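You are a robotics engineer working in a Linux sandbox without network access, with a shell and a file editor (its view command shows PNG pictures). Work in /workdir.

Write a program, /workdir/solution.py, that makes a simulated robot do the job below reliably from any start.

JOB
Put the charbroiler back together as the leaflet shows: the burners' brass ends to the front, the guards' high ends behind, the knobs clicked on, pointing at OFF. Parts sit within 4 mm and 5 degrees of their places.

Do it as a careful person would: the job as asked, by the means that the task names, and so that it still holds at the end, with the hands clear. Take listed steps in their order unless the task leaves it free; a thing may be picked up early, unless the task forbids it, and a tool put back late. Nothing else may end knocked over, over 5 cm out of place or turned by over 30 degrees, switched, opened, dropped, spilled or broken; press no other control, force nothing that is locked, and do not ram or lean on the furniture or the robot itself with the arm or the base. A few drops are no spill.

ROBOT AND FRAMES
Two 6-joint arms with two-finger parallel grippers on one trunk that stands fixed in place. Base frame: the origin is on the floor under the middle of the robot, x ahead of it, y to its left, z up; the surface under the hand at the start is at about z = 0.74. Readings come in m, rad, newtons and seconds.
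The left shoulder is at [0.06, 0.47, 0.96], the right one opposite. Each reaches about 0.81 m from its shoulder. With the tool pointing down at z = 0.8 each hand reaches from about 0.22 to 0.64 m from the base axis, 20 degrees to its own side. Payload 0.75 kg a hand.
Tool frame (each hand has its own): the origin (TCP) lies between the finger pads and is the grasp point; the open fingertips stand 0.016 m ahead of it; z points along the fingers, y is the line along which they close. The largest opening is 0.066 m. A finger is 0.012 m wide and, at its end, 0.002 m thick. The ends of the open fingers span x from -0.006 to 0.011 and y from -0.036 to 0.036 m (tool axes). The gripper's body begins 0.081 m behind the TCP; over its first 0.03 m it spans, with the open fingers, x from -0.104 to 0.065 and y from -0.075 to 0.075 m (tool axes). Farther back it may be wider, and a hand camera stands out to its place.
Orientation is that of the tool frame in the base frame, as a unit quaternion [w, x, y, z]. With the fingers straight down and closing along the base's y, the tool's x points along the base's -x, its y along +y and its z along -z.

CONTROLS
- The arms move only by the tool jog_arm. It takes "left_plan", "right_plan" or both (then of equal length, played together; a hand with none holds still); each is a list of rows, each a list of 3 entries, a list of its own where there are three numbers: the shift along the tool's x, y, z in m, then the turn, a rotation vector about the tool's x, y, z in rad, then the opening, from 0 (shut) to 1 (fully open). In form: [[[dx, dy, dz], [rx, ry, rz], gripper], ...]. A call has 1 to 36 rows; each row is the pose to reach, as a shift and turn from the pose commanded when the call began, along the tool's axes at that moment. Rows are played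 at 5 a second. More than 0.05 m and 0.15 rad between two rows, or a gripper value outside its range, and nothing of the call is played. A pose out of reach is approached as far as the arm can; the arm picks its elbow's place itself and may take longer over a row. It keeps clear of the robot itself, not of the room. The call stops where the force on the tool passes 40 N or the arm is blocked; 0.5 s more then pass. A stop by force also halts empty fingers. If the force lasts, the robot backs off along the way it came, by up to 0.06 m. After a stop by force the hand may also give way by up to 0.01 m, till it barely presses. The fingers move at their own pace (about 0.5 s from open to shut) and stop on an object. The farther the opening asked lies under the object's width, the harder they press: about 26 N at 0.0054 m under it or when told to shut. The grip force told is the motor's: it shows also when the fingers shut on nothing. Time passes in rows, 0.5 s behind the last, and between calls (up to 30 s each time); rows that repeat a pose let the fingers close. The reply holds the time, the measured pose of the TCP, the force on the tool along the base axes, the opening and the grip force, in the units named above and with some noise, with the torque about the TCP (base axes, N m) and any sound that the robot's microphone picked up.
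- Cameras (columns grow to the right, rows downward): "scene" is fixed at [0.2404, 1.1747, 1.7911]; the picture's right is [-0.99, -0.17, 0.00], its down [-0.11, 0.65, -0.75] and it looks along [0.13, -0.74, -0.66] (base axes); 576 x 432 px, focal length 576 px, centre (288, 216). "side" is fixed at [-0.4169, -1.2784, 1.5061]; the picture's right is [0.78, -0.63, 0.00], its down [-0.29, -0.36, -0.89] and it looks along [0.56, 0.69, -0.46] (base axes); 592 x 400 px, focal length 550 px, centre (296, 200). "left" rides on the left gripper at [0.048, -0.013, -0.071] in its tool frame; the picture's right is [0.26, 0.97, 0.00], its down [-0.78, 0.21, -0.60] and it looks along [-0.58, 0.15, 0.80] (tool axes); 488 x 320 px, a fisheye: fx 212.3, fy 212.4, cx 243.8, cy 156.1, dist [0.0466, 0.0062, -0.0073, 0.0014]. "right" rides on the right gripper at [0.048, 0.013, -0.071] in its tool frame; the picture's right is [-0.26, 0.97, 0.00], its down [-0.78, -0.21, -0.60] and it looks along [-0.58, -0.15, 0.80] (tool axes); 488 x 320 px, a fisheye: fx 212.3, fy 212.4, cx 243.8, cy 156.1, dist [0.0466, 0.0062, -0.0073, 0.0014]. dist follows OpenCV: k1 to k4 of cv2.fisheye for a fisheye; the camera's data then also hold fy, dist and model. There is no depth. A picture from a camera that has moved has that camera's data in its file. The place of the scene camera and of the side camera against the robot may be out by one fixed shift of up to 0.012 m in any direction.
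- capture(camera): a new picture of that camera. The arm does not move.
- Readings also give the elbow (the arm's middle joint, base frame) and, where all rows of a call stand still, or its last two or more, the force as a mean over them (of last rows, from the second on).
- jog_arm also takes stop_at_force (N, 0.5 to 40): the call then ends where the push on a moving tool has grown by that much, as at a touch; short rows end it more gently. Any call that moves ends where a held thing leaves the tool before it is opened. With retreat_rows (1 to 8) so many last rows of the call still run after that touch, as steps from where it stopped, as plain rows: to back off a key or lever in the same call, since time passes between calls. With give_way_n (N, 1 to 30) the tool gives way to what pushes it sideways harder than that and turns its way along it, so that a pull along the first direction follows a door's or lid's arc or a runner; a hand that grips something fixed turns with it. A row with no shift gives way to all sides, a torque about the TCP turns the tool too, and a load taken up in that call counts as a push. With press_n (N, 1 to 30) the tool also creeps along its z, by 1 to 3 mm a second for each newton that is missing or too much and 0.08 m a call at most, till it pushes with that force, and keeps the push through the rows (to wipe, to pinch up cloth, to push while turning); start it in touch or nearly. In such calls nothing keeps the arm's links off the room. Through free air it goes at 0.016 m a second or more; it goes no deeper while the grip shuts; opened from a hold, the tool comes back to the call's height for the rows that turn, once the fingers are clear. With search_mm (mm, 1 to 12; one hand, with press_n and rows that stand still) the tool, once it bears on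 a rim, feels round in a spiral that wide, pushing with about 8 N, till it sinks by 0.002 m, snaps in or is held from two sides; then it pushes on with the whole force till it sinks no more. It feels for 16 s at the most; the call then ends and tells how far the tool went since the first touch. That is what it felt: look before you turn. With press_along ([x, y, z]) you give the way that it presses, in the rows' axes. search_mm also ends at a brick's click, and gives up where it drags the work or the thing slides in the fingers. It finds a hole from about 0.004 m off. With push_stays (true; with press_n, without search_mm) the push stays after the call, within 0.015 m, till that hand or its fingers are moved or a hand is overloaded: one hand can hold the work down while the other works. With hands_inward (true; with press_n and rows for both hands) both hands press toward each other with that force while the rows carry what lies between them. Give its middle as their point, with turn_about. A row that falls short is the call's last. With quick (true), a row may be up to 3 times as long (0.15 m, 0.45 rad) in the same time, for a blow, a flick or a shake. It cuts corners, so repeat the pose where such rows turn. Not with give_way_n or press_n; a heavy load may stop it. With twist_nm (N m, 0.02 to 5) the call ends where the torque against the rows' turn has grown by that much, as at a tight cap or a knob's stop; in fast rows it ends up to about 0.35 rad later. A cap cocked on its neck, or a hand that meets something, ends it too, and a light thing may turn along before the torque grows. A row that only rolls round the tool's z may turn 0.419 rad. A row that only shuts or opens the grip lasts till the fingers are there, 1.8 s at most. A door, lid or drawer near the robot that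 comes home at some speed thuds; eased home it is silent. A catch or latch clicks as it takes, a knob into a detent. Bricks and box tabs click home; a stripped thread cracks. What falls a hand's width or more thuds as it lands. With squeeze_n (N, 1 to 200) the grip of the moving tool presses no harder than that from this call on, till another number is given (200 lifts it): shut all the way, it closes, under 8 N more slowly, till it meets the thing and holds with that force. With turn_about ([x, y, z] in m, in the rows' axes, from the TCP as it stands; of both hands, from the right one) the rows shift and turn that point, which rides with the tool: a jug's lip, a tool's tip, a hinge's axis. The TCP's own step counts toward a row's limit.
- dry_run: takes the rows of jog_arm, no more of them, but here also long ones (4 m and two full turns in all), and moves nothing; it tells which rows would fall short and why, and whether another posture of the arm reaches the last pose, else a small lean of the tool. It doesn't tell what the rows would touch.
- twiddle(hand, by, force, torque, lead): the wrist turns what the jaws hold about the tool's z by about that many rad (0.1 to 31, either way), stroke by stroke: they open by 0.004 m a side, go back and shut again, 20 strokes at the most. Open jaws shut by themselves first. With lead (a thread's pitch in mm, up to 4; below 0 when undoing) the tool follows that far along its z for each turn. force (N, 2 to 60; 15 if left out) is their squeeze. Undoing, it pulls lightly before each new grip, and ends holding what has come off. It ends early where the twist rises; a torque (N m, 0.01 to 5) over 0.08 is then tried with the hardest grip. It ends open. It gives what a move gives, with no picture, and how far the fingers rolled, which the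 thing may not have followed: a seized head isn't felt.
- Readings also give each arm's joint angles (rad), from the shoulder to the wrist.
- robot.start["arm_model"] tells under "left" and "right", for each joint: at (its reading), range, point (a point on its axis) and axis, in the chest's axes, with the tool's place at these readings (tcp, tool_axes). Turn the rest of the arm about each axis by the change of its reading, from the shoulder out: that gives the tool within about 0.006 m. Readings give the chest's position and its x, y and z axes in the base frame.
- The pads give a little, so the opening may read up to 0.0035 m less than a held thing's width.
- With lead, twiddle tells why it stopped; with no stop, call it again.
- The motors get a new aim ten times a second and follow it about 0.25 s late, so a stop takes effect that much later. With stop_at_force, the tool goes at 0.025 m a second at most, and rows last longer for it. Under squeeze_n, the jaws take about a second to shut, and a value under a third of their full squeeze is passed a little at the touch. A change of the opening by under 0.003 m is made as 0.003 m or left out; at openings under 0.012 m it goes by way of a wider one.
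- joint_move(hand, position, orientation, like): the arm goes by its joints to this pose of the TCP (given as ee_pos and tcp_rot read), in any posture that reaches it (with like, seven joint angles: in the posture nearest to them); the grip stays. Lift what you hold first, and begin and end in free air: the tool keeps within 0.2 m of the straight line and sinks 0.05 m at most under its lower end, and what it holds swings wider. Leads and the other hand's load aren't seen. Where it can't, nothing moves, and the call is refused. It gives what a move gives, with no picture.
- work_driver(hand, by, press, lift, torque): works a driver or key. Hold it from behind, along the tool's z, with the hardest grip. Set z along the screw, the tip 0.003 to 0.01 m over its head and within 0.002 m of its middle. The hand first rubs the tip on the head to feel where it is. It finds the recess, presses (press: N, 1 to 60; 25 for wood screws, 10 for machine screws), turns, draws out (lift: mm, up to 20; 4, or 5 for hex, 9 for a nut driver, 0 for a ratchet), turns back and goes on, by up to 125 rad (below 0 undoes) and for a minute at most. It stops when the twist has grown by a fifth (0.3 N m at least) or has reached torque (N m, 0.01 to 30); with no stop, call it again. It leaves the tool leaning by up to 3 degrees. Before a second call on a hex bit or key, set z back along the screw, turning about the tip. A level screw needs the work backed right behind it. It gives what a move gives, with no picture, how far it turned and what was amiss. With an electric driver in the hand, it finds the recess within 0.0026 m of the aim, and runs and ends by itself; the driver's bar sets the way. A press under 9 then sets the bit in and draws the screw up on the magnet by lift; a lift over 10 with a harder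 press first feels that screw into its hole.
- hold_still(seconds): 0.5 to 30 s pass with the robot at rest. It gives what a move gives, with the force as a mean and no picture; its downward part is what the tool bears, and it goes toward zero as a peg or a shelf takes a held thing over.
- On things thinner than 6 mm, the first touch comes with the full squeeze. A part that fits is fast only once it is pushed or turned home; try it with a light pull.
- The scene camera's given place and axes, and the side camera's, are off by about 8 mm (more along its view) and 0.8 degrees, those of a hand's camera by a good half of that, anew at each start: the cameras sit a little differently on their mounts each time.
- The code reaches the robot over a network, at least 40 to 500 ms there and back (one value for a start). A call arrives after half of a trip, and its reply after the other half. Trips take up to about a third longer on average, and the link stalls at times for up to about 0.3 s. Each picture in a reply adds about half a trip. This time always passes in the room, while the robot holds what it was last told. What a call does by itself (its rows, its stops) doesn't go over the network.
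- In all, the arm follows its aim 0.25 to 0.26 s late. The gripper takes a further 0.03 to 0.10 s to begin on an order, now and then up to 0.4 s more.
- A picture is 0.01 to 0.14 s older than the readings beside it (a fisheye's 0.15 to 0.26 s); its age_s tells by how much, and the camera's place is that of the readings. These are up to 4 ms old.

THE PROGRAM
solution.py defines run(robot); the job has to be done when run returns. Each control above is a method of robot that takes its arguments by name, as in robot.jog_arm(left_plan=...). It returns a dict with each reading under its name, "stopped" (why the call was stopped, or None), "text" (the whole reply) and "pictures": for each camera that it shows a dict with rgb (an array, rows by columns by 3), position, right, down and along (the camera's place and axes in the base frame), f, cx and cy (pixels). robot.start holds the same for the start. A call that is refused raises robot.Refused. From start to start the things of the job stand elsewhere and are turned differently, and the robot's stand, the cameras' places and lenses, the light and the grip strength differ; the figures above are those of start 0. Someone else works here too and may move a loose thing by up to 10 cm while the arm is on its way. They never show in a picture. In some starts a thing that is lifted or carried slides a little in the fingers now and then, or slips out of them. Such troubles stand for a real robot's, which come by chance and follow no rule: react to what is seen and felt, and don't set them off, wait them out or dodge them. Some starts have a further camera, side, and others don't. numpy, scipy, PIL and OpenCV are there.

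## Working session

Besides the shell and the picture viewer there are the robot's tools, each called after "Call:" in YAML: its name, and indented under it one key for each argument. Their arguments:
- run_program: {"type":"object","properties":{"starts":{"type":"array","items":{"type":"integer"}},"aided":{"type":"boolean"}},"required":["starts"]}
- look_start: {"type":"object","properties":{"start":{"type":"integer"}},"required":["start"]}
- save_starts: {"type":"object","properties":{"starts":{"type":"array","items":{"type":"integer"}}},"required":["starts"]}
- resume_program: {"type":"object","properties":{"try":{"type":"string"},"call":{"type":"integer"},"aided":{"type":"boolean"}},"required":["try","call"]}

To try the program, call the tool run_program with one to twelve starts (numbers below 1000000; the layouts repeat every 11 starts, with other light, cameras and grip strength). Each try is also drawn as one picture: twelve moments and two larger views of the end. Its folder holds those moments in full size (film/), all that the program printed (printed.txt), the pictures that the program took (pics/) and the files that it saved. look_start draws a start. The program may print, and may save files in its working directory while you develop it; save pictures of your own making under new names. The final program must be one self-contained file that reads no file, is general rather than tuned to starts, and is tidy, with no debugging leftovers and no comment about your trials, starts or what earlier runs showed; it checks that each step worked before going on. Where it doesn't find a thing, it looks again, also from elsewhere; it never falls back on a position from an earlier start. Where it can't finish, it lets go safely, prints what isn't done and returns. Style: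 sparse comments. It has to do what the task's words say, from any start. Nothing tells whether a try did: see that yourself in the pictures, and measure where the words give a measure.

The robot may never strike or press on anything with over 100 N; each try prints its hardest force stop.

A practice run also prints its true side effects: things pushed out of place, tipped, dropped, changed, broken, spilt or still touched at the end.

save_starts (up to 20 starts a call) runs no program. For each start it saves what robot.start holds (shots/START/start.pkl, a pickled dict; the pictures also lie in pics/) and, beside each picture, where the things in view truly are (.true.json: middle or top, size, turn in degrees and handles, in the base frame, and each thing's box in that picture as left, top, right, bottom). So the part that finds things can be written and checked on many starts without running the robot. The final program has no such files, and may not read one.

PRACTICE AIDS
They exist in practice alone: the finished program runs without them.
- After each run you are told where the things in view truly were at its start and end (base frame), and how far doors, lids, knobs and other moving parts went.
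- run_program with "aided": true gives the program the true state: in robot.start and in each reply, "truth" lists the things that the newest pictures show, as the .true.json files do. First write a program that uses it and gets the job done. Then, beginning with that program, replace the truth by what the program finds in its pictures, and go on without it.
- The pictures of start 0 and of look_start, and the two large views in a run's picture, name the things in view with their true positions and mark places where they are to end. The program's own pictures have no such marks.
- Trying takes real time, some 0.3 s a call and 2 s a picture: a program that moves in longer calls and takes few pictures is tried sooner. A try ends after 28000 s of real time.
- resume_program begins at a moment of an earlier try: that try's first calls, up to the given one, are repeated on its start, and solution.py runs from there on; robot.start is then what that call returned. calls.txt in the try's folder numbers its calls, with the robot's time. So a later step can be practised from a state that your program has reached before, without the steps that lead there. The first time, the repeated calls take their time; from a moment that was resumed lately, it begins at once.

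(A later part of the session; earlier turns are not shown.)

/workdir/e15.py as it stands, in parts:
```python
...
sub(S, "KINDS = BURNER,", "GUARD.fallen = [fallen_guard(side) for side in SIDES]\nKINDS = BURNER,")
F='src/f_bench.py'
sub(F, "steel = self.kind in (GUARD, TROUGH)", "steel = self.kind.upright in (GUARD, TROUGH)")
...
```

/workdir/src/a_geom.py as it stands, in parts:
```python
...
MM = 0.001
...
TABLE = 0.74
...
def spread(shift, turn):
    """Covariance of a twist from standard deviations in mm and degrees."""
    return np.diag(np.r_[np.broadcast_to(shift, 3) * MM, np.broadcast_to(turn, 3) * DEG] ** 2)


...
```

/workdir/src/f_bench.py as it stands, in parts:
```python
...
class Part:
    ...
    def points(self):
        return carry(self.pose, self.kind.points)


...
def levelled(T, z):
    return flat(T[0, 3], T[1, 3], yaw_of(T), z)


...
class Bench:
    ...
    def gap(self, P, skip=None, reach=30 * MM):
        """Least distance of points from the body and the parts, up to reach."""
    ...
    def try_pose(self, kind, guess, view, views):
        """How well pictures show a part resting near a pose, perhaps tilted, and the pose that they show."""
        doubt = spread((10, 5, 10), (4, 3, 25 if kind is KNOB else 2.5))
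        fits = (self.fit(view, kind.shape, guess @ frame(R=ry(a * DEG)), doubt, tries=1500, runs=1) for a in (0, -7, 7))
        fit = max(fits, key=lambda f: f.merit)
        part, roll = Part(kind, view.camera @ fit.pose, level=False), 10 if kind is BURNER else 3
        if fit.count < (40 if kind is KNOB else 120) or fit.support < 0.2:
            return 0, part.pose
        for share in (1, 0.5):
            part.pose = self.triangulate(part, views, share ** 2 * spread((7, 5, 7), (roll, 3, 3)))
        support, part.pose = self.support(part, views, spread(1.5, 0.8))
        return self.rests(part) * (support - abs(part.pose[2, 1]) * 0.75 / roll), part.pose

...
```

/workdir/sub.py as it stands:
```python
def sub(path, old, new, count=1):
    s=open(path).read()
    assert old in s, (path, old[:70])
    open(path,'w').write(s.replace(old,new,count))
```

```bash
cd /workdir; cat src/h_job.py | head -270
```

```text
# ---------------------------------------------------------------- the job

# Hand poses as x, y (to the hand's own side), z, yaw and forward lean.
PARK = (0.26, 0.50, 1.08, 0, 0)
SURVEY = ((0.33, 0.14, 1.06, -50, 0), (0.44, 0.10, 1.08, 0, 10), (0.30, 0.20, 1.06, -20, -10),
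          (0.36, 0.36, 1.08, -95, 5), (0.56, 0.34, 1.08, 0, 15), (0.42, 0.38, 1.08, 0, 0),
          (0.28, 0.40, 1.08, 0, -15), (0.30, 0.62, 1.08, 0, -5), (0.48, 0.62, 1.08, 0, 10), (0.60, 0.46, 1.08, 0, 15))
FARTHER = ((0.66, 0.50, 1.03, -20, 25), (0.67, 0.36, 1.05, 0, 30), (0.62, 0.22, 1.07, 10, 30),
           (0.45, 0.45, 1.0, 60, 0), (0.36, 0.55, 1.0, -60, 0), (0.30, 0.28, 1.02, 40, -10))
# Yaws, leans and distances from which a guard or a trough shows how high it lies.
ASPECTS = {GUARD: ((-90, -75, -60), (43, 33, 53), (0.35, 0.41, 0.47, 0.53)),
           TROUGH: ((0, -20, 20), (33, 23), (0.2, 0.25))}


def posture(arm, x, y, z, yaw, lean):
    return arm.joints(frame((x, y * arm.side, z), rz(yaw * arm.side * DEG) @ ry(-lean * DEG) @ DOWN))


class Job:
    def __init__(self, robot):
        self.bench = Bench(robot)

    def holder(self):
        return next((arm for arm in self.bench.arms if arm.part), None)

    def other(self, arm):
        return self.bench.arms[arm is self.bench.arms[0]]

    def loose(self, kind):
        return [part for part in self.bench.parts if part.kind.upright is kind and part.seat is None]

    def free_seats(self, kind):
        """The seats to fill next: from the sides to the middle, which leaves the hand most room."""
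        free = [k for k in range(len(kind.seats)) if all(p.seat != k for p in self.bench.parts if p.kind is kind)]
        return [k for k in free if kind is KNOB or k // 2 == free[0] // 2]

    def first_step(self, part, *options):
        """How the first workable plan begins. Each option gives the seats to aim for and the slack in mm."""
        plans = (Plan(self.bench, part, seats, slack * MM) for seats, slack in options)
        return next((plan.steps[0] for plan in plans if plan.steps), None)

    # getting about

    def travel(self, arm, q):
        arm.anchor()
        if q[1] < arm.q[1] - 0.03:
            arm.heave()
        arm.move(find_route(self.bench, arm, q))

    def park(self, arm):
        if norm(arm.q - posture(arm, *PARK)) > 0.3:
            self.travel(arm, posture(arm, *PARK))

    def go(self, arm, q):
        self.park(self.other(arm))
        self.travel(arm, q)

    # finding things

    def survey(self):
        bench, albums = self.bench, {}
        for arm in bench.arms:
            arm.anchor()
            arm.move([posture(arm, *PARK)])
        guesses = bench.guess_body()[:5]
        for arm in bench.arms:
            shots = albums[arm] = []
            for place in SURVEY:
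                arm.move([posture(arm, *place)])
                shots.append((arm.q, bench.capture(arm.hand)))
            arm.move([posture(arm, *PARK)])
            bench.find_mount(arm, [pic for _, pic in shots[:4]])
            for _, pic in shots:
                bench.hide_fingers(pic, arm)
            if not any(bench.adopt(arm, shots, body) for body in guesses):
                raise Halted('the charbroiler was not found')
            guesses = [bench.body]
        bench.recentre()
        views = [view for album in albums.items() for view in bench.views_of(*album)]
        bench.search_table(views, fallen=False)
        if any(map(bench.missing, KINDS)):
            bench.search_table(views + self.tour(self.stops(FARTHER)), fallen=False)
        bench.set_bounds()

    def stops(self, places):
        return [(arm, posture(arm, *place)) for arm in self.bench.arms for place in places]

    def tour(self, stops):
        views = []
        for arm, q in stops:
            if arm.grip < 1:
                arm.set_fingers(FULL_OPENING)
            if self.attempt(self.go, arm, q):
                views.append(self.bench.look(arm))
        return views

    def look_for(self, lost):
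        """Finds a lost part again: from close by and the nearest stops, then from everywhere."""
        bench, near, kind = self.bench, lost.pose[:3, 3], lost.kind.upright
        arm = min(bench.arms, key=lambda arm: norm(arm.tool()[:3, 3] - near))
        lost.pose, stops = bench.settled(lost), self.stops(SURVEY + FARTHER)
        views = [] if lost.pose[2, 3] < TABLE + 0.02 else self.tour((arm, q) for q in viewpoints(bench, arm, lost)[:2])
        bench.parts.remove(lost)
        known = list(bench.parts)
        order = np.argsort([norm(carry(arm.tool(q), np.array([-0.1, 0, 0.28])) - near) for arm, q in stops])
        for numbers, needed in ((order[:5], 0.45), (order[5:], 0.35)):
            if bench.missing(kind):
                views += self.tour(stops[k] for k in sorted(numbers))
                bench.search_near(views, lost, needed)
        if bench.missing(kind):
            bench.search_table(views, 0.38)
        if bench.missing(kind) and lost.pose[2, 3] > TABLE + 0.02:
            raise Stuck(f'a {kind.name} may lie unseen on the charbroiler')
        for part in bench.parts:
            if part not in known and part.kind.upright is kind:
                part.fresh, part.spoilt = True, lost.spoilt * (part.kind is lost.kind)

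    def inspect(self, part, arm):
        """A look at the part below the hand. A guard shows only its edge from there."""
        if part.kind is GUARD:
            self.go(arm, viewpoints(self.bench, arm, part)[0])
        return self.bench.look(arm)

    def confirm(self, part, arm):
        """Looks at a part before touching it; False if it lies so differently that the plan must change.
        One close look cannot tell how far a long part has been moved, so such a part is searched for anew."""
        planned, kind, variants = part.pose, part.kind, [np.eye(4)]
        suspect = part.level and not part.fresh
        if kind is KNOB and part.level:
            variants = [frame(R=rz(a * DEG)) for a in range(0, 360, 45)]
        elif suspect:
            variants += [frame((x * MM, 0, 0)) for x in both_ways((25, 50, 75, 100))]
        doubt = spread((10, 10, 1), (0.5, 0.5, 20 if kind is KNOB else 4)) if part.level else spread(1.5, 1)
        here = arm.q
        found = self.bench.measure(part, arm, self.inspect(part, arm), doubt, variants, bias=1.5 if kind is KNOB else 5)
        moved = np.abs(kind.misfit(part.pose, planned)).max() > 8 * MM
        if not found or moved and suspect and kind is not KNOB:
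            raise Lost(part, 'is not where it was seen')
        if kind is GUARD and not moved:
            self.go(arm, here)
        return not moved

    # taking

    def fetch(self, kind):
        """Takes the handiest loose part, or draws one closer."""
        bench = self.bench
        bench.set_bounds()
        awkward = {part: min(strain(arm.joints(part.pose @ part.kind.grasps)).min() for arm in bench.arms)
                   for part in self.loose(kind)}
        parts = sorted(awkward, key=lambda part: (part.on_table(), awkward[part]))
        if not parts[0].on_table():
            parts = parts[:1]
        for limit, slack, berth in ((1.5 if kind in (GRATE, RADIANT) else 6, 0, 13), (np.inf, 0, 3), (np.inf, 3, -3)):
            for part in parts:
                direct = awkward[part] <= limit or part.balks or kind is KNOB or not part.on_table()
                stance = direct and self.first_step(part, (self.free_seats(part.kind), slack))
                if stance:
                    return self.carry_out(self.take, part, stance)
                rake = part.on_table() and kind is not KNOB and Rake(bench, part, berth * MM)
                if rake and rake.tools:
                    return self.rake(part, rake)
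        raise Stuck(f'no {kind.name} can be taken')

    def take(self, part, stance):
        bench, arm, kind = self.bench, stance.arm, part.kind
        relative = inv(part.pose) @ stance.pose @ stance.grasp
        goal = lambda height: shifted(part.pose @ relative, height * way_out(part.pose @ relative))
        arm.set_fingers(stance.opening)
        self.go(arm, arm.joints(shifted(goal(0), stance.hover * UP)))
        if not self.confirm(part, arm):
            return
        above = kind.shape.high[2] - carry(relative, FINGERTIP)[2] + 9 * MM
        arm.creep(goal(above))
        if not bench.measure(part, arm, bench.look(arm), spread((2, 2, 1), (0.5, 0.5, 6 if kind is KNOB else 1))):
            raise Lost(part, 'is not where it was seen')
        arm.creep(goal(above - 5 * MM), upright=0.5, tolerance=MM)
        arm.creep(goal(0), tolerance=1.2 * MM, touching=True)
        if arm.tool()[2, 3] - goal(0)[2, 3] > 4 * MM:
            raise Halted(f'the fingers did not get down beside a {kind.name}')
        arm.set_fingers(0)
        if abs(arm.opening - stance.width) > 5.5 * MM or arm.opening < MM:
            arm.set_fingers(stance.opening)
            raise Halted(f'the fingers missed a {kind.name}')
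        gripped, lift = goal(0), [goal(12 * MM), shifted(goal(0), stance.hover * UP)]
        part.rested, part.home, part.fresh = part.pose, part.pose if part.on_table() else part.home, False
        miss = untwist(inv(arm.tool()) @ gripped) * (1, 0, 1, 0, 1, 0)
        arm.hold(part, twist(miss) @ inv(stance.grasp), stance.width)
        for tool in lift:
            arm.creep(tool)
        bench.look(arm)
        sunk = max(arm.slip()[2], 0)
        if arm.load_support < 0.25 or sunk > 4 * MM or kind in (BURNER, GRATE) and differs(arm.held, arm.taken, 10, 8):
            arm.creep(shifted(gripped, sunk * UP), touching=True)
            self.let_go(arm, stance, part.rested)
            raise Lost(part, 'does not hang right in the fingers')

    def rake(self, part, rake):
        bench, arm, planned = self.bench, rake.arm, part.pose
        arm.set_fingers(rake.opening)
        self.go(arm, arm.joints(shifted(rake.tools[0], 45 * MM * UP)))
        if not self.confirm(part, arm):
            return
        places, tools = (part.pose @ inv(planned) @ np.array(poses) for poses in (rake.places, rake.tools))
        above = part.pose[2, 3] + part.kind.shape.high[2] - carry(tools[0], FINGERTIP)[2] + 9 * MM
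        arm.creep(shifted(tools[0], max(above, 14 * MM) * UP), upright=0.5, tolerance=2 * MM)
        arm.creep(tools[0], tolerance=2 * MM if rake.gripping else np.inf, touching=True)
        if rake.gripping:
            arm.set_fingers(0)
        last = tools[-1] if self.attempt(arm.move, arm.joints(tools[1:]), SLOW, True) else arm.tool()
        arm.set_fingers(rake.opening)
        part.pose = places[norm((tools - last)[:, :3, 3], axis=1).argmin()]
        arm.rise(55 * MM, last)
        back = untwist(inv(part.pose) @ places[0])
        lags = [twist(share * back) @ frame(R=rz(a * DEG)) for share in np.arange(6) / 5 for a in (0, -20, 20)]
        if not bench.measure(part, arm, bench.look(arm), spread((12, 10, 1), (0.5, 0.5, 7)), lags, 0.47):
            raise Lost(part, 'did not follow the fingers')
        part.balks += norm((part.pose - planned)[:3, 3]) < 0.3 * norm((places[-1] - places[0])[:3, 3])

    # putting

    @staticmethod
    def lead(stance, pose, **options):
        stance.arm.creep(stance.eased(pose) @ inv(stance.arm.held), pose[:3, 3], touching=True, **options)

    def line_up(self, stance, pose, tolerance):
        arm, part = stance.arm, stance.arm.part
        for _ in range(4):
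            arm.creep(stance.eased(pose) @ inv(arm.held), pose[:3, 3], 0.4, tolerance)
            self.bench.look(arm)
            if arm.wrenched():
                raise Halted(f'a {part.kind.name} met something on its way')
            if differs(stance.eased(pose), pose, 1, 8):
                raise Halted(f'a {part.kind.name} has swung in the fingers')
            if np.abs(part.kind.misfit(part.pose, stance.eased(pose)) * (1, 1, 0.4)).max() < 1.2 * tolerance:
                break

    def watch(self, arm):
        """Has the other hand look from the side at how the load hangs."""
        bench, other = self.bench, self.other(arm)
        q = side_views(bench, other, arm.part, *ASPECTS[GUARD])[0]
        if norm(q - other.q) > 0.3:
            other.set_fingers(FULL_OPENING)
            self.travel(other, q)
        bench.measure_across(arm, bench.look(other))

    def square_up(self, stance, seat):
        """Leads a guard, its front a little low, against the back plate, which sets it level and shows where it lies."""
        arm, at = stance.arm, lambda back: seat @ frame((back * MM, 0, 35 * MM), ry(-2 * DEG))
        self.line_up(stance, at(-7), 1.5 * MM)
        for pose in map(at, (8, 13, 18)):
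            self.lead(stance, pose)
            if (inv(pose) @ arm.part.pose)[0, 3] < -3 * MM:
                break
        lying, pads = inv(seat) @ arm.part.pose, frame((inv(seat) @ arm.tool() @ PADS)[:3, 3])
        lying = pads @ frame(R=ry(np.arcsin(lying[2, 0]))) @ inv(pads) @ lying
        lying[0, 3] = 1.5 * MM
        arm.hold(arm.part, inv(arm.tool()) @ seat @ lying, arm.width)

    def hang(self, stance):
        """Sets the raised leg of a tilted guard on its wall, and slides it across until it drops astride."""
        axes = stance.spot.pose[:3, :3] * (1, np.sign(stance.pose[2, 1]), 1)
        at = lambda *offset: shifted(stance.pose, axes @ offset * MM)
        self.square_up(stance, at(0, -3, 0))
        self.lead(stance, at(2, -4, 20))
        self.line_up(stance, at(0, -4, 17), MM)
        for pose in (at(0.5, -4, 8), at(0.5, 4, 8), at(1, 2, -1)):
            self.lead(stance, pose)
```

```bash
cd /workdir; cat src/h_job.py | tail -n +271
```

```text
        self.bench.look(stance.arm)
        self.watch(stance.arm)
        if GUARD.misfit(stance.arm.part.pose, stance.pose)[:, 2].max() > 7 * MM:
            raise Halted('a guard caught on its wall')

    def passes(self, stance, gate, at):
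        """Whether the load gets below a gate at the given depth. Where it catches, it is rubbed sideways."""
        arm, part = stance.arm, stance.arm.part

        def caught():
            self.bench.look(arm)
            return part.kind.misfit(part.pose, stance.pose)[:, 2].max() > gate - 3.5 * MM or arm.wrenched()

        def sunk(aside):
            droop = abs(stance.eased(at(aside))[2, 0]) * part.kind.shape.high[0]
            return shifted(at(aside), -np.clip(droop, 0, max(gate - 9 * MM, 0)) * UP)

        self.lead(stance, sunk(0))
        if gate < 4 * MM or not caught():
            return True
        off = (part.kind.ends(part.pose) - part.kind.ends(at(0))) @ stance.spot.pose[:3, :3]
        toward, relief = -np.sign(off[off[:, 2].argmax(), 1]), max((part.pose - sunk(0))[2, 3] - 2.5 * MM, 0)
        for aside in (6 * toward, -5 * toward):
            self.lead(stance, shifted(sunk(aside), relief * UP))
            if part.pose[2, 3] < sunk(0)[2, 3] + relief + MM:
                break
        self.lead(stance, sunk(0))
        return not caught()

    def tuck(self, stance, gate):
        """Lowers one end past its guide first and slides it to the wall, so that the other end clears its own.
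        Pushing on the wall drives the soft arm sideways, which the aim allows for. Gives the shift that centres the load."""
        arm, seat, kind = stance.arm, stance.spot.pose, stance.arm.part.kind
        inward = 3.5 * np.sign(kind.berths[stance.spot.seat][1])
        at = lambda back, aside, up, pitch: (
            seat @ frame(np.array([way * back, aside + inward, up]) * MM + gate * UP, ry(way * pitch * DEG)) @ inv(seat) @ stance.pose)
        way, tilt = 1, 2.5 * arm.can_lift(arm.q)
        for push in (4, 5.5, 7):
            self.line_up(stance, at(-4, 0, 9, tilt), 1.5 * MM)
            lying = arm.part.pose[:3, 0]
            if way * lying[2] * (lying @ seat[:3, 0]) > 1.5 * DEG:
                way = -way
                self.lead(stance, at(-4, 0, 9, tilt))
            self.lead(stance, at(-4, 0, -5, tilt))
            self.lead(stance, at(push, 0.8 * (push - 1.5) * way * arm.side, -5, tilt))
            back = np.clip(way * (inv(seat) @ arm.part.pose)[0, 3] / MM + 0.5, push - 4.5, push - 1.5)
            self.lead(stance, at(back, 0, -5, tilt), upright=0.4, tolerance=1.5 * MM)
            if self.passes(stance, gate, lambda aside: at(back, aside, -9.5, 0)):
                return np.clip((inv(seat) @ arm.part.pose)[0, 3] - way * 1.5 * MM, -3 * MM, 3 * MM) * seat[:3, 0]
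        raise Halted(f'a {kind.name} keeps catching at an end')

    def thread(self, stance, gate):
        """Lowers the load between two cheeks."""
        arm, kind, held, along = stance.arm, stance.arm.part.kind, stance.arm.held, 0
        at = lambda height, aside: shifted(stance.approach(kind, height), stance.spot.pose[:3, 1] * aside * MM + stance.pose[:3, 0] * along)
        for _ in range(3):
            self.line_up(stance, at(gate + 4 * MM, 0), 0.8 * MM)
            if self.passes(stance, gate, lambda aside: at(max(gate - 9 * MM, -MM), aside)):
                return
            if differs(arm.held, held, 8, 10):
                break
            misfit = kind.misfit(arm.part.pose, stance.pose)
            along += np.clip(0.3 * (misfit[0, 2] - misfit[1, 2]), -2 * MM, 2 * MM) * (kind is TROUGH)
        raise Halted(f'a {kind.name} keeps catching at a side')

    def lower(self, stance):
        """Lowers the load through each guide of its seat."""
        kind = stance.arm.part.kind
        raised = carry(stance.pose, kind.shape.corners)[:, 2].min() - stance.spot.pose[2, 3]
        for k, gate in enumerate(kind.gates - raised):
            if k == 0 and kind is not TROUGH:
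                stance.pose = shifted(stance.pose, self.tuck(stance, gate))
            elif gate > MM:
                self.thread(stance, gate)
            else:
                return self.line_up(stance, stance.pose, 0.8 * MM)
        if kind is GRATE:
            self.lead(stance, shifted(stance.pose, 3 * MM * UP), upright=0.4, tolerance=0.8 * MM)
        self.lead(stance, stance.pose)

    def insert(self, stance, wanted):
        """Brings the load to its seat. If it is held up when already between the guides, it may settle by itself."""
        arm, part = stance.arm, stance.arm.part
        try:
            (self.hang if part.kind is GUARD else self.lower)(stance)
        except Lost:
            raise
        except Halted:
            self.bench.look(arm)
            if (np.abs(part.kind.misfit(part.pose, wanted)) > (5 * MM, 4 * MM, min(part.kind.gates[0] - 5 * MM, 24 * MM))).any():
                raise

    def press_on(self, stance):
        """Sets a knob on its stem and pushes until it snaps home."""
        arm, seat = stance.arm, stance.pose
        for search in (3, 5, 5):
            self.line_up(stance, shifted(seat, (KNOB.gates[0] + 3 * MM) * UP), 0.7 * MM)
            for force in (21, 28):
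                reply = arm.send([arm.command] * 4, press_n=force, press_along=(-arm.tool()[2, :3]).tolist(), search_mm=search)
                self.bench.look(arm)
                if 'snap' in reply['text'].partition('heard')[2]:
                    return
                if arm.part.pose[2, 3] > seat[2, 3] + 5 * MM:
                    break
        raise Halted('a knob does not snap onto its stem')

    def put(self, part, stance):
        bench, arm, seat, kind = self.bench, stance.arm, stance.spot.seat, part.kind
        self.go(arm, arm.joints(stance.approach(kind, stance.hover) @ inv(arm.held)))
        bench.look(arm)
        if kind is GUARD and seat is not None:
            self.watch(arm)
        if differs(arm.held, inv(stance.grasp), 4, 4):
            return
        stance.find_leeway(bench)
        wanted = min((stance.spot.pose @ turn for turn in kind.turns), key=lambda T: norm(T - stance.pose))
        if seat is None or kind.upright is not kind:
            self.line_up(stance, shifted(stance.pose, 9 * MM * UP), 2 * MM)
            self.lead(stance, stance.pose, tolerance=1.5 * MM)
        elif kind is KNOB:
            self.press_on(stance)
        else:
            self.insert(stance, wanted)
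        if seat is not None and kind.upright is not kind:
            part.kind, part.spoilt, wanted, seat = kind.upright, [], wanted @ kind.fall, None
        self.let_go(arm, stance, wanted)
        part.level = seat is None
        if seat is None:
            if not bench.measure(part, arm, self.inspect(part, arm), spread((4, 4, 1), (0.5, 0.5, 4))):
                raise Lost(part, 'is not where it was set down')
        elif self.sits(part, arm):
            part.seat = seat

    @staticmethod
    def let_go(arm, stance, pose):
        arm.part.pose, arm.part.rested, tool = pose, pose, arm.tool()
        arm.hold(None)
        arm.set_fingers(stance.opening)
        arm.rise(25 * MM, tool)
        arm.rise(max(stance.hover, 45 * MM), tool)

    def sits(self, part, arm):
        """Whether a part that has been let go over its seat lies in it. A guard or trough is either home or far above it."""
        bench, kind, wanted = self.bench, part.kind, part.pose
        stops, limit, seen = [(arm, q) for q in viewpoints(bench, arm, part)], 3.5, False
        if kind in ASPECTS:
            arm = self.other(arm) if kind is GUARD else arm
            arm.set_fingers(FULL_OPENING)
            stops, limit = [(arm, q) for q in side_views(bench, arm, part, *ASPECTS[kind])[:2]] + stops, 7
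        for k, (arm, q) in enumerate(stops[:3]):
            if seen and k == 2:
                break
            self.go(arm, q)
            part.pose = wanted
            if bench.measure(part, arm, bench.look(arm), spread((2, 2.5, 1.5), (4, 1, 1.2)), kind.perches()):
                seen = True
                if np.abs(kind.misfit(part.pose, wanted)).max() < limit * MM and not differs(part.pose, wanted, limit, 1.3 * limit):
                    part.pose = levelled(part.pose, wanted[2, 3])
                    return True
        return False

    # the whole

    def recover(self, trouble):
        """Gets the hands back into free air, and finds a lost part again."""
        bench = self.bench
        for arm in bench.arms:
            if isinstance(trouble, Lost) and arm.part is trouble.part:
                arm.hold(None)
            if arm.tool()[2, 3] < 1.0:
                self.attempt(arm.rise, 45 * MM)
        if isinstance(trouble, Lost):
            self.look_for(trouble.part)

    def carry_out(self, step, part, stance):
        """A grasp with which a step fails is shunned for such steps in later plans."""
        try:
            step(part, stance)
        except Halted:
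            part.spoilt.append((stance.arm, stance.grasp, None if step == self.take else stance.spot.seat is not None))
            part.fresh = False
            raise

    def advance(self, kind):
        holder = self.holder()
        if holder:
            part, seats = holder.part, self.free_seats(holder.part.kind)
            stance = self.first_step(part, (seats, 0), ([], 0), (seats, 3), ([], 5))
            if stance:
                return self.carry_out(self.put, part, stance)
            self.set_down(holder)
            if not self.bench.measure(part, holder, self.bench.look(holder), spread((4, 4, 6), (10, 3, 3)), least=0.4):
                raise Lost(part, 'is not where it was set down')
        elif self.loose(kind):
            self.fetch(kind)
        else:
            self.bench.search_table(self.tour(self.stops(SURVEY + FARTHER)), 0.38)
            if not self.loose(kind):
                raise Stuck(f'a {kind.name} is missing')

    def install(self, kind):
        """Seats all parts of a kind; False if too much goes wrong."""
        setbacks, trouble = 0, None
        for _ in range(20 + 10 * len(kind.seats)):
            try:
                if trouble:
                    pending, trouble = trouble, None
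                    self.recover(pending)
                self.advance(kind)
            except Halted as error:
                print(error)
                setbacks, trouble = setbacks + 1, error
            if not self.free_seats(kind) or setbacks > 9 or isinstance(trouble, Stuck):
                break
        return not self.free_seats(kind)

    def set_down(self, arm):
        """Lowers the load straight down until it bears, and lets go."""
        part = arm.part
        self.attempt(arm.creep, shifted(self.bench.settled(part), -MM * UP) @ inv(arm.held))
        part.level = False
        arm.hold(None)
        arm.set_fingers(arm.opening + 8 * MM)
        arm.rise(60 * MM)

    def free_hand(self, arm):
        stance = arm.part and self.first_step(arm.part, ([], 0), ([], 5))
        if stance:
            self.attempt(self.put, arm.part, stance)
        if arm.part:
            self.set_down(arm)

    @staticmethod
    def attempt(step, *arguments):
        try:
            step(*arguments)
        except Halted as error:
            print(error)
            return False
        return True

    def run(self):
        if self.attempt(self.survey):
            all(map(self.install, KINDS))
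            for arm in self.bench.arms:
                self.attempt(self.free_hand, arm)
            for arm in self.bench.arms:
                self.attempt(self.park, arm)
        left = [f'{kind.name}s' for kind in KINDS if self.free_seats(kind)]
        print('not done: ' + ', '.join(left) if left else 'all parts are in place')


def run(robot):
    Job(robot).run()
```

```bash
cd /workdir; cat t61.py; cat dev/extra.py; cat dev/dbg.py; cat src/b_shapes.py | sed -n 95,209p
```

```text
# replay a search for a lost part: t61.py RUN N_TROUBLE N_LAST
exec(open('t19.py').read().split("if __name__=='__main__':")[0])
np.set_printoptions(precision=1,suppress=True,linewidth=200)
KN={'tube burner':'burner','flame radiant':'radiant','cast iron grate':'grate','splash guard':'guard','grease trough':'trough','gas knob':'knob'}
def setup(run,n,last):
    B,S=restore(run,'trouble',0,n); lost=B.parts[S['lost']]
    for a in B.arms: a.hold(None)
    if 'rested' in S: lost.rested=S['rested'][S['lost']]
    D=[d for d in pickle.load(open('runs/%s/dump.pkl'%run,'rb')) if n<d['n']<=last]; views=[]
    for d in D:
        v=View.__new__(View); v.pic,v.camera,v.cov=Picture(d['raw']),d['camera'],d['cov']; v.n=d['n']
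        for P in fingers_at(d['opening']): v.pic.hide(carry(inv(d['mount']),P),3)
        views.append(v)
    tr={}
    for d in D:
        for t in d['truth'] or []:
            if KN.get(t['name'])==lost.kind.name: tr[tuple(np.round(t['centre'],2))]=(carry(inv(d['W']),np.array(t['centre'])),t['yaw'])
    known=[carry(p.pose,(p.kind.shape.low+p.kind.shape.high)/2) for p in B.parts if p is not lost and p.kind is lost.kind]
    tr=[t for t in tr.values() if all(norm(t[0]-k)>.012 for k in known)]
    lost.pose=B.settled(lost); B.parts.remove(lost)
    return B,lost,views,tr
def mid(kind,T): return carry(T,(kind.shape.low+kind.shape.high)/2)
if __name__=='__main__':
    B,lost,views,tr=setup(sys.argv[1],int(sys.argv[2]),int(sys.argv[3])); print('true',[(t[0]/MM,t[1]) for t in tr],'lost',mid(lost.kind,lost.pose)/MM,yaw_of(lost.pose)/DEG)
    R=[]; o=Bench.try_pose
    def tp(b,kind,guess,view,views):
        s,T=o(b,kind,guess,view,views); p=Part(kind,T,False)
        R.append((s,view.n,mid(kind,guess)/MM,yaw_of(guess)/DEG,mid(kind,T)/MM,np.r_[yaw_of(T),T[2,0],T[2,1]]/DEG,b.rests(p),b.support(p,views,spread(1.5,.8))[0])); return s,T
    Bench.try_pose=tp
    os_=Bench.support; TS=[]
    def st(b,*a,**k):
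        def sup(b,part,views,doubt):
            r=os_(b,part,views,doubt); TS.append((round(r[0],2),part.kind.name,(r[1][:2,3]/MM).round())); return r
        Bench.support=sup; ost(b,*a,**k); Bench.support=os_
    ost=Bench.search_table; Bench.search_table=st
    n=len(B.parts); t=time.time(); B.search_near(views,lost,float(os.environ.get('NEED',.45))); print('%.0fs'%(time.time()-t),[(mid(p.kind,p.pose)/MM,p.level) for p in B.parts[n:]])
    for r in sorted(R,key=lambda r:-r[-1])[:8]: print('%.2f'%r[0],*r[1:3],'%.0f ->'%r[3],*r[4:7],'%.2f'%r[7])
    print('table',sorted(TS,key=lambda r:-r[0])[:4])

DROPPED = []
@hook(Job, 'take')
def _(old, job, part, stance):
    old(job, part, stance)
    arm = stance.arm
    if arm.part and not DROPPED and part.kind is GUARD:
        DROPPED.append(1)
        side = 1 if SPY.start['time_s'] * 10 % 2 < 1 else -1
        side = DROP_SIDE.get(round(job.bench.body[1, 3] / .05), side)
        pose = shifted(part.rested, 14 * MM * UP) @ frame(R=rx(side * 27 * DEG))
        arm.creep(pose @ inv(arm.held)); arm.set_fingers(0.05)
        log('DROPPED', side)
        raise Lost(part, 'slipped out of the fingers')
DROP_SIDE = {-2: -1}


# ======== development hooks
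import pickle, time, traceback
np.set_printoptions(precision=1, suppress=True, linewidth=200)
KNAME = {'tube burner': 'burner', 'flame radiant': 'radiant', 'cast iron grate': 'grate', 'splash guard': 'guard', 'grease trough': 'trough', 'gas knob': 'knob'}
class Spy:
    def __init__(s, robot): s.r, s.start, s.Refused, s.n, s.truth, s.last, s.t = robot, robot.start, robot.Refused, 0, robot.start.get('truth'), robot.start, 0
    def __getattr__(s, name):
        def call(**kw):
            s.n += 1
            r = getattr(s.r, name)(**kw)
            if name == 'capture': s.truth, s.raw = r.get('truth'), r['pictures'][kw['camera']]
            else:
                s.last, s.t = r, r.get('time_s', s.t)
                extra = [l for l in r['text'].split('\n') if any(w in l.lower() for w in ('sound', 'heard', 'click', 'thud', 'reach', 'short', 'left the', 'slid'))]
                if r.get('stopped') or extra or 'press_n' in kw and name == 'jog_arm': log('!!', name, r.get('stopped'), ' / '.join(l for l in r['text'].split('\n') if not l.startswith(('left_', 'right_', 'chest', 'time_s')))[:330])
            return r
        return call
SPY = None; W = np.eye(4); DUMP = []; JOB = None
def log(*a): print('%4d' % SPY.n, *a, flush=True, file=OUT)
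def true_poses():
    return [(KNAME[t['name']], flat(t['centre'][0], t['centre'][1], (t['yaw'] + (0 if t['name'] == 'grease trough' else 90)) * DEG, t['foot_top_z'][0]), t) for t in SPY.truth or [] if t['name'] in KNAME]
def versus(part):
    c = [(norm((inv(W) @ T)[:3, 3] - part.pose[:3, 3]), inv(W) @ T, t) for k, T, t in true_poses() if k == part.kind.name]
    if not c: return ''
    d, T, t = min(c, key=lambda x: x[0])
    if d > .06: return 'true: none near'
    T = min((T @ u for u in part.kind.turns), key=lambda U: norm(U - part.pose))
    mid = carry(part.pose, (part.kind.shape.low + part.kind.shape.high) / 2)
    e = (np.r_[T[:2, 3], t['centre'][2]] - mid) @ rz(yaw_of(part.pose))
    return 'true-mine %s yaw %.1f' % (e / MM, wrap(yaw_of(T) - yaw_of(part.pose)) / DEG)
def desc(s):
    G = s.grasp; rel = inv(s.spot.pose) @ s.pose
    return '%s p%.0f r%.0f o%.0f w%.0f t%.0f z%.0f op%.1f h%.0f' % (s.arm.hand[0], np.arcsin(G[2, 0]) / DEG, np.arcsin(G[2, 1]) / DEG, carry(G, FINGERTIP - (0, 0, .004))[0] / MM, s.width / MM, np.arcsin(rel[2, 1]) / DEG, rel[2, 3] / MM, (s.opening - s.width) / 2 / MM, s.hover / MM)
def hook(cls, name):
    def deco(f):
        old = getattr(cls, name); setattr(cls, name, lambda *a, **k: f(old, *a, **k))
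    return deco
def tw(T): d = untwist(T); return np.r_[d[:3] / MM, d[3:] / DEG]
FITS = []
@hook(Fit, '__init__')
def _(old, s, pic, shape, guess, cov, *a, **k):
    old(s, pic, shape, guess, cov, *a, **k); FITS.append((shape, s, guess)); del FITS[:-30]
@hook(Job, 'survey')
def _(old, job):
    global W, JOB
    JOB = job; old(job); b = job.bench
    log('survey', {k.name: b.missing(k) for k in KINDS if b.missing(k)}, 'body', b.body[:2, 3] / MM, '%.2f' % (yaw_of(b.body) / DEG), 'cpu %.0f' % time.process_time())
    tr = [(KNAME[t['name']], np.array(t['centre'][:2])) for t in SPY.start.get('truth') or [] if t['name'] in KNAME]
    if tr:
        pairs = [(p.pose[:2, 3], min((c for k, c in tr if k == p.kind.name), key=lambda c: norm(c - p.pose[:2, 3]), default=np.zeros(2))) for p in b.parts]
        A, B = map(np.array, zip(*[(a, c) for a, c in pairs if norm(a - c) < .04] or pairs))
        a, c = A - A.mean(0), B - B.mean(0); yaw = np.arctan2((a[:, 0] * c[:, 1] - a[:, 1] * c[:, 0]).sum(), (a * c).sum())
        W = frame(np.r_[B.mean(0) - rz(yaw)[:2, :2] @ A.mean(0), 0], rz(yaw))
        log('W', tw(W), 'rms %.1f' % (np.sqrt(((A @ W[:2, :2].T + W[:2, 3] - B) ** 2).mean()) / MM), 'true body', (W @ b.body)[:2, 3] / MM, '%.2f' % (yaw_of(W @ b.body) / DEG))
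TARGET = None
@hook(Bench, 'look')
def _(old, b, arm, *a, **k):
    before, held = arm.tool(), arm.held; del FITS[:]
    v = old(b, arm, *a, **k)
    f = [f for s, f, g in FITS if s is BODY]
    txt = 'look ' + ('body n%d s%.2f' % (f[-1].count, f[-1].support) if f else '') + ' dtool %s' % tw(inv(before) @ arm.tool())
    if arm.part:
        f = [f for s, f, g in FITS if s is arm.part.kind.shape]
        if f: txt += ' | load s%.2f/%d d%s' % (arm.load_support, len(f), tw(inv(PADS) @ arm.held @ inv(held) @ PADS))
        if TARGET is not None: m = arm.part.kind.misfit(arm.part.pose, TARGET) / MM; txt += ' | x%.1f y%.1f,%.1f z%.1f,%.1f' % (m[:, 0].mean(), *m[:, 1], *m[:, 2])
        txt += ' ' + versus(arm.part)
    log(txt)
    DUMP.append(dict(n=SPY.n, raw=SPY.raw, hand=arm.hand, q=arm.q, camera=v.camera, cov=v.cov, mount=arm.mount, opening=arm.opening, held=arm.held, load=b.parts.index(arm.part) if arm.part else None, body=b.body, parts=[(gname(p.kind), p.pose, p.seat) for p in b.parts], truth=SPY.truth, W=W))
    return v
@hook(Bench, 'measure')
def _(old, b, part, *a, **k):
    before = part.pose; del FITS[:]
    ok = old(b, part, *a, **k); f = max((f for s, f, g in FITS if s is part.kind.shape), key=lambda f: f.merit)
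    log('measure', part.kind.name, bool(ok), 'n%d s%.2f' % (f.count, f.support), 'd', tw(inv(before) @ part.pose), versus(part)); return ok
@hook(Plan, '__init__')
def _(old, P, b, part, *a, **k):
    t = time.process_time(); old(P, b, part, *a, **k)
    log('PLAN', gname(part.kind), (part.pose[:3, 3] / MM).round(), 'cost %.1f %.1fs' % (P.cost, time.process_time() - t), 'seat', P.steps[-1].spot.seat if P.steps else None, ' | '.join(desc(s) for s in P.steps))
@hook(Job, 'put')
def _(old, job, part, stance):
    global TARGET
    TARGET = stance.pose
    try: return old(job, part, stance)
    finally: TARGET = None
@hook(Arm, 'set_fingers')
def _(old, arm, w, *a, **k):
    before = arm.tool(); old(arm, w, *a, **k)
    if w == 0 or arm.part: log('fingers %.1f -> %.1f' % (w / MM, arm.opening / MM), 'F%.0f' % SPY.last[arm.hand + '_gripper_force'], 'moved', tw(inv(before) @ arm.tool()))
@hook(Arm, 'creep')
def _(old, arm, goal, point=None, *a, **k):
    old(arm, goal, point, *a, **k)
    p = goal[:3, 3] if point is None else point
    if VERBOSE: log('  creep err', (carry(arm.tool() @ inv(goal), p) - p) / MM, untwist(arm.tool() @ inv(goal))[3:] / DEG)
MOVES = []
@hook(Arm, 'move')
def _(old, arm, path, pace=FAST, touching=False):
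    q0, c0, side = arm.q, unchain(arm.command), arm.play.side
    try: old(arm, path, pace, touching)
    except Halted: snap('halt', hand=arm.hand, q0=q0, path=path); raise
    MOVES.append(dict(n=SPY.n, t=SPY.t, hand=arm.hand, q0=q0, c0=c0, side0=side, side=arm.play.side, path=np.array(path), c=unchain(arm.command), q=arm.q, pace=pace, rest=0, free=not touching, load=arm.part and arm.part.kind.name, held=arm.held, force=SPY.last[arm.hand + '_wrist_force']))
@hook(Rake, '__init__')
def _(old, r, b, part, berth):
    old(r, b, part, berth); log('RAKE', part.kind.name, (tw(inv(r.places[0]) @ r.places[-1])[[0, 1, 5]], r.opening, r.gripping, 'roll %.0f' % (np.arcsin(r.tools[0][2, 1]) / DEG)) if r.tools else None, [round(np.arccos(-T[2, 2]) / DEG) for T in r.tools])
def gname(k): return k.name + ("" if k.upright is k else str(k.upright.fallen.index(k)))
GUISES = {gname(g): g for k in KINDS for g in [k] + k.fallen}
def snap(why, **more):
    b = JOB.bench
    arms = [{k: v for k, v in a.__dict__.items() if k not in ('robot', 'play', 'part', 'sights')} for a in b.arms]
    SNAPS.append(dict(n=SPY.n, why=why, body=b.body, far=b.far, wide=b.wide, parts=[(gname(p.kind), p.pose, p.seat, p.level, p.home) for p in b.parts], arms=arms, loads=[b.parts.index(a.part) if a.part in b.parts else None for a in b.arms], more=[(copy.deepcopy(a.play.__dict__), list(a.sights)) for a in b.arms], rested=[p.rested for p in b.parts], **more))
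SNAPS = []
old_route = find_route
def find_route(bench, arm, goal, *a, **k):
    t = time.process_time()
    try: r = old_route(bench, arm, goal, *a, **k)
    except Halted: snap('route', hand=arm.hand, goal=goal); raise
    if time.process_time() - t > 3: log('slow route %.1f' % (time.process_time() - t))
    return r
@hook(Job, 'recover')
def _(old, job, trouble):
    log('TROUBLE', trouble); snap('trouble', lost=job.bench.parts.index(trouble.part) if isinstance(trouble, Lost) else None); old(job, trouble)
@hook(Job, 'sits')
def _(old, job, part, arm):
    wanted = part.pose; ok = old(job, part, arm)
    log('SITS' if ok else 'MISSEATED', part.kind.name, tw(inv(wanted) @ part.pose), versus(part)); return ok
@hook(Job, 'advance')
def _(old, job, kind):
    snap('advance'); old(job, kind)
@hook(Bench, 'search_table')
def _(old, b, *a, **k):
    n = len(b.parts); old(b, *a, **k)
    log('search', len(b.parts) - n, 'found; missing', {k.name: b.missing(k) for k in KINDS if b.missing(k)}, [(p.kind.name, (p.pose[:2, 3] / MM).round(), versus(p)) for p in b.parts[n:]] if n else '')
@hook(Bench, 'measure_across')
def _(old, b, arm, view):
    held = arm.held; del FITS[:]; old(b, arm, view); f = FITS[-1][1]
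    m = arm.part.kind.misfit(arm.part.pose, TARGET) / MM
    log('across n%d s%.2f' % (f.count, f.support), 'd', tw(inv(PADS) @ arm.held @ inv(held) @ PADS), '| x%.1f y%.1f,%.1f z%.1f,%.1f' % (m[:, 0].mean(), *m[:, 1], *m[:, 2]), versus(arm.part))
@hook(Bench, 'search_near')
def _(old, b, *a, **k):
    n = len(b.parts); old(b, *a, **k)
    log('search near', [(gname(p.kind), (p.pose[:3, 3] / MM).round(), p.level, versus(p)) for p in b.parts[n:]])
@hook(Job, 'install')
def _(old, job, kind):
    return old(job, kind) if not ONLY or kind.name in ONLY else True
def report():
    if not JOB or JOB.bench.body is None: return
    b = JOB.bench
    print('seated', ''.join(str(sum(p.seat is not None for p in b.parts if p.kind is k)) for k in KINDS), 'calls', SPY.n, 'sim %.0f cpu %.0f' % (SPY.t, time.process_time()))
ONLY = ()
VERBOSE = True
main = run
def run(robot):
    global SPY
    SPY = Spy(robot)
    global OUT
    OUT = open('log.txt', 'w')
    try: main(SPY)
    except Exception: print(traceback.format_exc()[-600:]); log(traceback.format_exc())
    log('END sim %.0f s cpu %.0f s' % (SPY.t, time.process_time()))
    report(); pickle.dump(dict(snaps=SNAPS, start={k: v for k, v in robot.start.items() if k != 'pictures'}, W=W), open('snaps.pkl', 'wb'))
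    pickle.dump(DUMP, open('dump.pkl', 'wb')); pickle.dump(MOVES, open('moves.pkl', 'wb'))
HAND_CORNERS = np.array([*itertools.product((-24, 20), (-75, -62, -50, 50, 62, 75), (-75,)),
                         *itertools.product((-106, 66), (-23, 23), (-92,))]) * MM
BODY = body_shape()
BODY_BLOCKS = [skin(-261, -141, -167, 167, 0, 80, 40), skin(-141, 136, -167, 167, 0, 158, 40),
               skin(135, 137, -173, 173, 0, 230, 40)]


def fingers_at(opening, points=FINGER_POINTS):
    return [(points + (0, opening / 2, 0)) * (1, s, 1) for s in SIDES]


def both_ways(values):
    return sorted({s * v for v in values for s in SIDES})


def grasps(width, tip, touch, middle=0, offsets=(0, 12, 24, 36), lever=20, aside=0, rolls=(0,), lean=40, turn=0, cost=0.0):
    """Tool poses on a part, with the fingertips down to tip and the middle of their touch at touch."""
    found = []
    choices = both_ways(offsets), both_ways([aside]), both_ways(rolls), range(-lean, lean + 1, 8), (0, 180)
    for offset, y, roll, pitch, flip in itertools.product(*choices):
        R = rz((turn + flip) * DEG) @ rx(roll * DEG) @ ry(pitch * DEG) @ DOWN
        depth = (5 * abs(R[2, 0]) + (width / 2 + 2) * abs(R[2, 1]) + tip - touch) / R[2, 2]
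        pose = frame(np.array([middle + offset, y, touch]) * MM - R @ (FINGERTIP - (0, 0, depth * MM)), R)
        found.append((pose, width * MM, cost + (offset / lever) ** 2 + (pitch / 40) ** 2 + (roll / 25) ** 2))
    return found


def trough_grasps():
    """A trough is taken by a wall. It shows where it lies along the fingers only if an end is under the camera."""
    ends = np.array([(-98, 0, 36), (98, 0, 36)]) * MM
    return [(pose, width, cost + 4 * (carry(inv(pose), ends)[:, 0].max() > 50 * MM))
            for pose, width, cost in grasps(2.0, 26, 33, offsets=(0, 28, 54, 64), lever=70, aside=21)]


class Kind:
    """A sort of part. At the heights of its gates above the seat it enters a guide; on its way down it keeps a berth
    to the front and to the middle. It may be taken rolled by tilts, and let go askew (roll, sideways shift, height). At shelf it can
    wait on the body's ledge."""

    def __init__(self, name, shape, weight, seats, gates, shelf, holds, tows=(), reversible=False, tilts=(),
                 askew=((0, 0, 0),), berth=(0, 0)):
        self.name, self.shape, self.weight, self.shelf = name, shape, weight, shelf * MM
        self.upright, self.fallen = self, []
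        self.berths = [-np.array([berth[0], berth[1] * np.sign(y), 0]) * MM for _, y, _, _ in seats]
        self.seats, self.gates = [frame(np.array(p) * MM, rz(yaw * DEG)) for *p, yaw in seats], np.array(gates) * MM
        self.turns = [frame(R=rz(a)) for a in ((0, np.pi) if reversible else (0,))]
        self.yaws = np.arange(0, 360 / len(self.turns), 4 if shape.high[0] > 50 * MM else 45) * DEG
        self.tilts = np.array(both_ways((0,) + tilts)) * DEG
        self.askew = np.array(sorted({(s * r, s * y, z) for r, y, z in askew for s in SIDES})) * (DEG, MM, MM)
        self.points = thinned(shape.P, 7 * MM)
        holds = [hold for hold in holds if shape.distance(carry(hold[0], PALM_POINTS)).min() > 6 * MM]
        self.grasps, self.widths, self.grasp_costs = (np.array(column) for column in zip(*holds))
        self.tow_opening = min(max([hold[1] for hold in tows], default=0) + 14 * MM, FULL_OPENING)
        self.tows = np.array([hold[0] for hold in tows if self.clears(hold[0], self.tow_opening)])

    def clears(self, tool, opening):
        return self.shape.distance(carry(tool, np.vstack([*fingers_at(opening), PALM_POINTS]))).min() > MM

    def ends(self, pose):
        return carry(pose, np.array([self.shape.low, self.shape.high]) * (1, 0, 0))

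    def misfit(self, pose, wanted):
        """How far the two ends lie from where they are wanted, in the level axes of that place."""
        return (self.ends(pose) - self.ends(wanted)) @ rz(yaw_of(wanted))

    def perches(self):
        """Ways to lie over a seat: home, or with an end or both held up by a guide. A trough can overlap it far."""
        length, heights = self.shape.high[0] - self.shape.low[0], (0, *self.gates)
        return [frame((np.sign(b - a) * overlap * MM, 0, (a + b) / 2), ry(np.arcsin((a - b) / length)))
                for a, b in itertools.product(heights, heights) if abs(a - b) < length / 4
                for overlap in ((3, 9, 15, 22) if self is TROUGH and a != b else (0,))]


class Fallen(Kind):
    """A part on its side is a kind of its own, whose seats are places where it can be stood up again."""

    def __init__(self, upright, roll, stands, holds, leans):
        corners = upright.shape.corners @ rx(roll * DEG).T
        self.fall = frame((0, -(corners[:, 1].min() + corners[:, 1].max()) / 2, -corners[:, 2].min()), rx(roll * DEG))
        holds = [(self.fall @ pose, width, cost) for pose, width, cost in holds]
        super().__init__(upright.name, upright.shape.moved(self.fall), upright.weight, stands, (55,), upright.shelf / MM,
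                         holds, holds, askew=[(lean, 0, -1) for lean in leans])
        self.upright, self.turns = upright, [inv(self.fall)]


def fallen_guard(side):
    """It is taken across the upper leg of its foot, and stood on the grates with the hand nearly level."""
    foot = frame((0, 0, 7.7 * MM), rx(-side * 90 * DEG))
    holds = [(foot @ pose, width, cost) for pose, width, cost in grasps(15.4, 3.5, 8, middle=12, offsets=(0, 12), lean=32)]
    return Fallen(GUARD, side * 99.3, [(x, 0, 139, side * 90) for x in (-103, -60)], holds, (8, 11, 14))


BURNER = Kind('burner', burner_shape(), 2.8, [(0, y, 49.3, 0) for y in ROWS], (32.3, 10.4), -210,
              grasps(23.6, 2.5, 12, rolls=(0, 7)) + grasps(23.6, 1, 12, rolls=(14, 20, 26), cost=0.3),
              grasps(23.6, 3, 12, offsets=(0, 30, 70), rolls=(0, 12, 24)),
              askew=[(0, 0, z) for z in (0, 6, 12, 17, 22)] + [(roll, 0, z) for roll in (8, 15) for z in (0, 10)])
RADIANT = Kind('radiant', radiant_shape(), 1.6, [(0, y, 81.6, 0) for y in ROWS], (33.9, 6.5), -196,
               grasps(52.2, 3, 7) + grasps(52.2, 5.5, 8.5, cost=1),
               grasps(52.2, 3, 7, offsets=(0, 40, 85), rolls=(0, 7)), True, (4, 7),
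               [(roll, 0, z) for roll in (0, 4, 7, 10) for z in (0, 4, 10, 16)])
GRATE = Kind('grate', grate_shape(), 6.2, [(0, y, 115.5, 0) for y in (-121.5, 121.5, -61.2, 61.2, 0)], (12.1,), -196,
             grasps(40.6, 9, 15, offsets=(0, 10), lever=8) + grasps(10.5, 10.5, 16, offsets=(0, 6), lever=4, aside=15, cost=2),
             grasps(12, 9.5, 16, offsets=(0, 20, 45, 85), aside=15, rolls=(0, 12, 20))
             + grasps(11.1, 0.5, 5, offsets=(GRATE_FOOT,), aside=27.3, rolls=(0, 10), lean=56, turn=90),
             True, (6, 11), berth=(0, 9))
GUARD = Kind('guard', guard_shape(), 1.5, [(0, s * 158.8, WALL_TOP - 13.9, 0) for s in SIDES], (13.9,), -210,
             grasps(2.2, 55, 66, middle=12), grasps(2.2, 28, 38, offsets=(0, 40, 80), rolls=(0, 12)),
             tilts=(6, 12), askew=[(6, 0.7, 0)], berth=(12, 0))
TROUGH = Kind('trough', trough_shape(), 1.2, [(-166, 0, 59.7, 90)], (40.1, 19.8), -201,
              trough_grasps(), grasps(2.0, 26, 33, offsets=(0, 40, 70), aside=21, rolls=(0, 12, 24)),
              True, (6, 11, 16, 22, 28), askew=[(0, 0, 0), (5, 1, 0)], berth=(5, 0))
KNOB = Kind('knob', knob_shape(), 0.3, [(STEM, y, LEDGE, 0) for y in ROWS], (10.8,), -222,
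            grasps(10.8, 18, 24, offsets=(0,)) + grasps(32.8, 18, 24, offsets=(0,), turn=90, cost=1.5))
GUARD.fallen = [fallen_guard(side) for side in SIDES]
KINDS = BURNER, RADIANT, GRATE, GUARD, TROUGH, KNOB
```

```bash
cd /workdir; cp -r src src_bak047; NEED=.45 python3 t61.py 047_start82 18 30 2>&1 | tail -12 | cut -c1-200
python3 - <<'E'
from sub import sub
sub('src/f_bench.py', """        support, part.pose = self.support(part, views, spread(1.5, 0.8))
        return self.rests""", """        if self.gap(part.points()) > 5 * MM and part.points()[:, 2].min() < TABLE + 8 * MM:
            part.pose = levelled(part.pose, TABLE)
            support, pose = self.support(part, views, spread((4, 3, 0.5), (0.3, 0.3, 2)))
            return support, levelled(pose, TABLE)
        support, part.pose = self.support(part, views, spread(1.5, 0.8))
        return self.rests""")
E
NEED=.45 python3 t61.py 047_start82 18 30 2>&1 | tail -12 | cut -c1-200
```

```text
true [(array([474.8, 610.7, 748. ]), 75.0)] lost [463.8 570.3 782. ] -13.323613742856384
48s [(array([474. , 609.8, 756.2]), False)]
0.00 28 [469.7 594.8 765.1] -8 -> [476.4 611.  748.6] [-14.9   0.2   4.4] False 0.71
0.00 28 [469.7 604.8 765.1] -16 -> [476.4 611.  748.4] [-15.    0.4   4.1] False 0.71
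0.00 30 [474.7 607.3 765.1] -16 -> [476.6 611.3 747.8] [-15.    0.6   4.6] False 0.70
0.67 30 [469.7 587.3 765.1] 160 -> [474.  609.8 756.2] [165.4   0.1  -7.9] True 0.70
0.00 28 [512.2 592.3 765.1] -16 -> [482.4 610.4 747.6] [-13.7  -3.8   5.3] False 0.69
0.62 22 [469.7 587.3 765.1] 164 -> [472.2 608.7 762. ] [164.6  -2.4  -8. ] True 0.67
0.63 30 [474.7 607.3 765.1] 164 -> [473.1 608.9 761.4] [165.5   0.7  -9.6] True 0.67
0.63 28 [469.7 589.8 765.1] 164 -> [472.6 608.4 763.2] [165.7   1.2  -8.7] True 0.67
table []
true [(array([474.8, 610.7, 748. ]), 75.0)] lost [463.8 570.3 782. ] -13.323613742856384
47s [(array([474. , 609.8, 756.2]), False)]
0.00 28 [469.7 594.8 765.1] -8 -> [476.4 611.  748.6] [-14.9   0.2   4.4] False 0.71
0.00 28 [469.7 604.8 765.1] -16 -> [476.4 611.  748.4] [-15.    0.4   4.1] False 0.71
0.00 30 [474.7 607.3 765.1] -16 -> [476.6 611.3 747.8] [-15.    0.6   4.6] False 0.70
0.67 30 [469.7 587.3 765.1] 160 -> [474.  609.8 756.2] [165.4   0.1  -7.9] True 0.70
0.00 28 [512.2 592.3 765.1] -16 -> [482.4 610.4 747.6] [-13.7  -3.8   5.3] False 0.69
0.62 22 [469.7 587.3 765.1] 164 -> [472.2 608.7 762. ] [164.6  -2.4  -8. ] True 0.67
0.63 30 [474.7 607.3 765.1] 164 -> [473.1 608.9 761.4] [165.5   0.7  -9.6] True 0.67
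0.63 28 [469.7 589.8 765.1] 164 -> [472.6 608.4 763.2] [165.7   1.2  -8.7] True 0.67
table []
```

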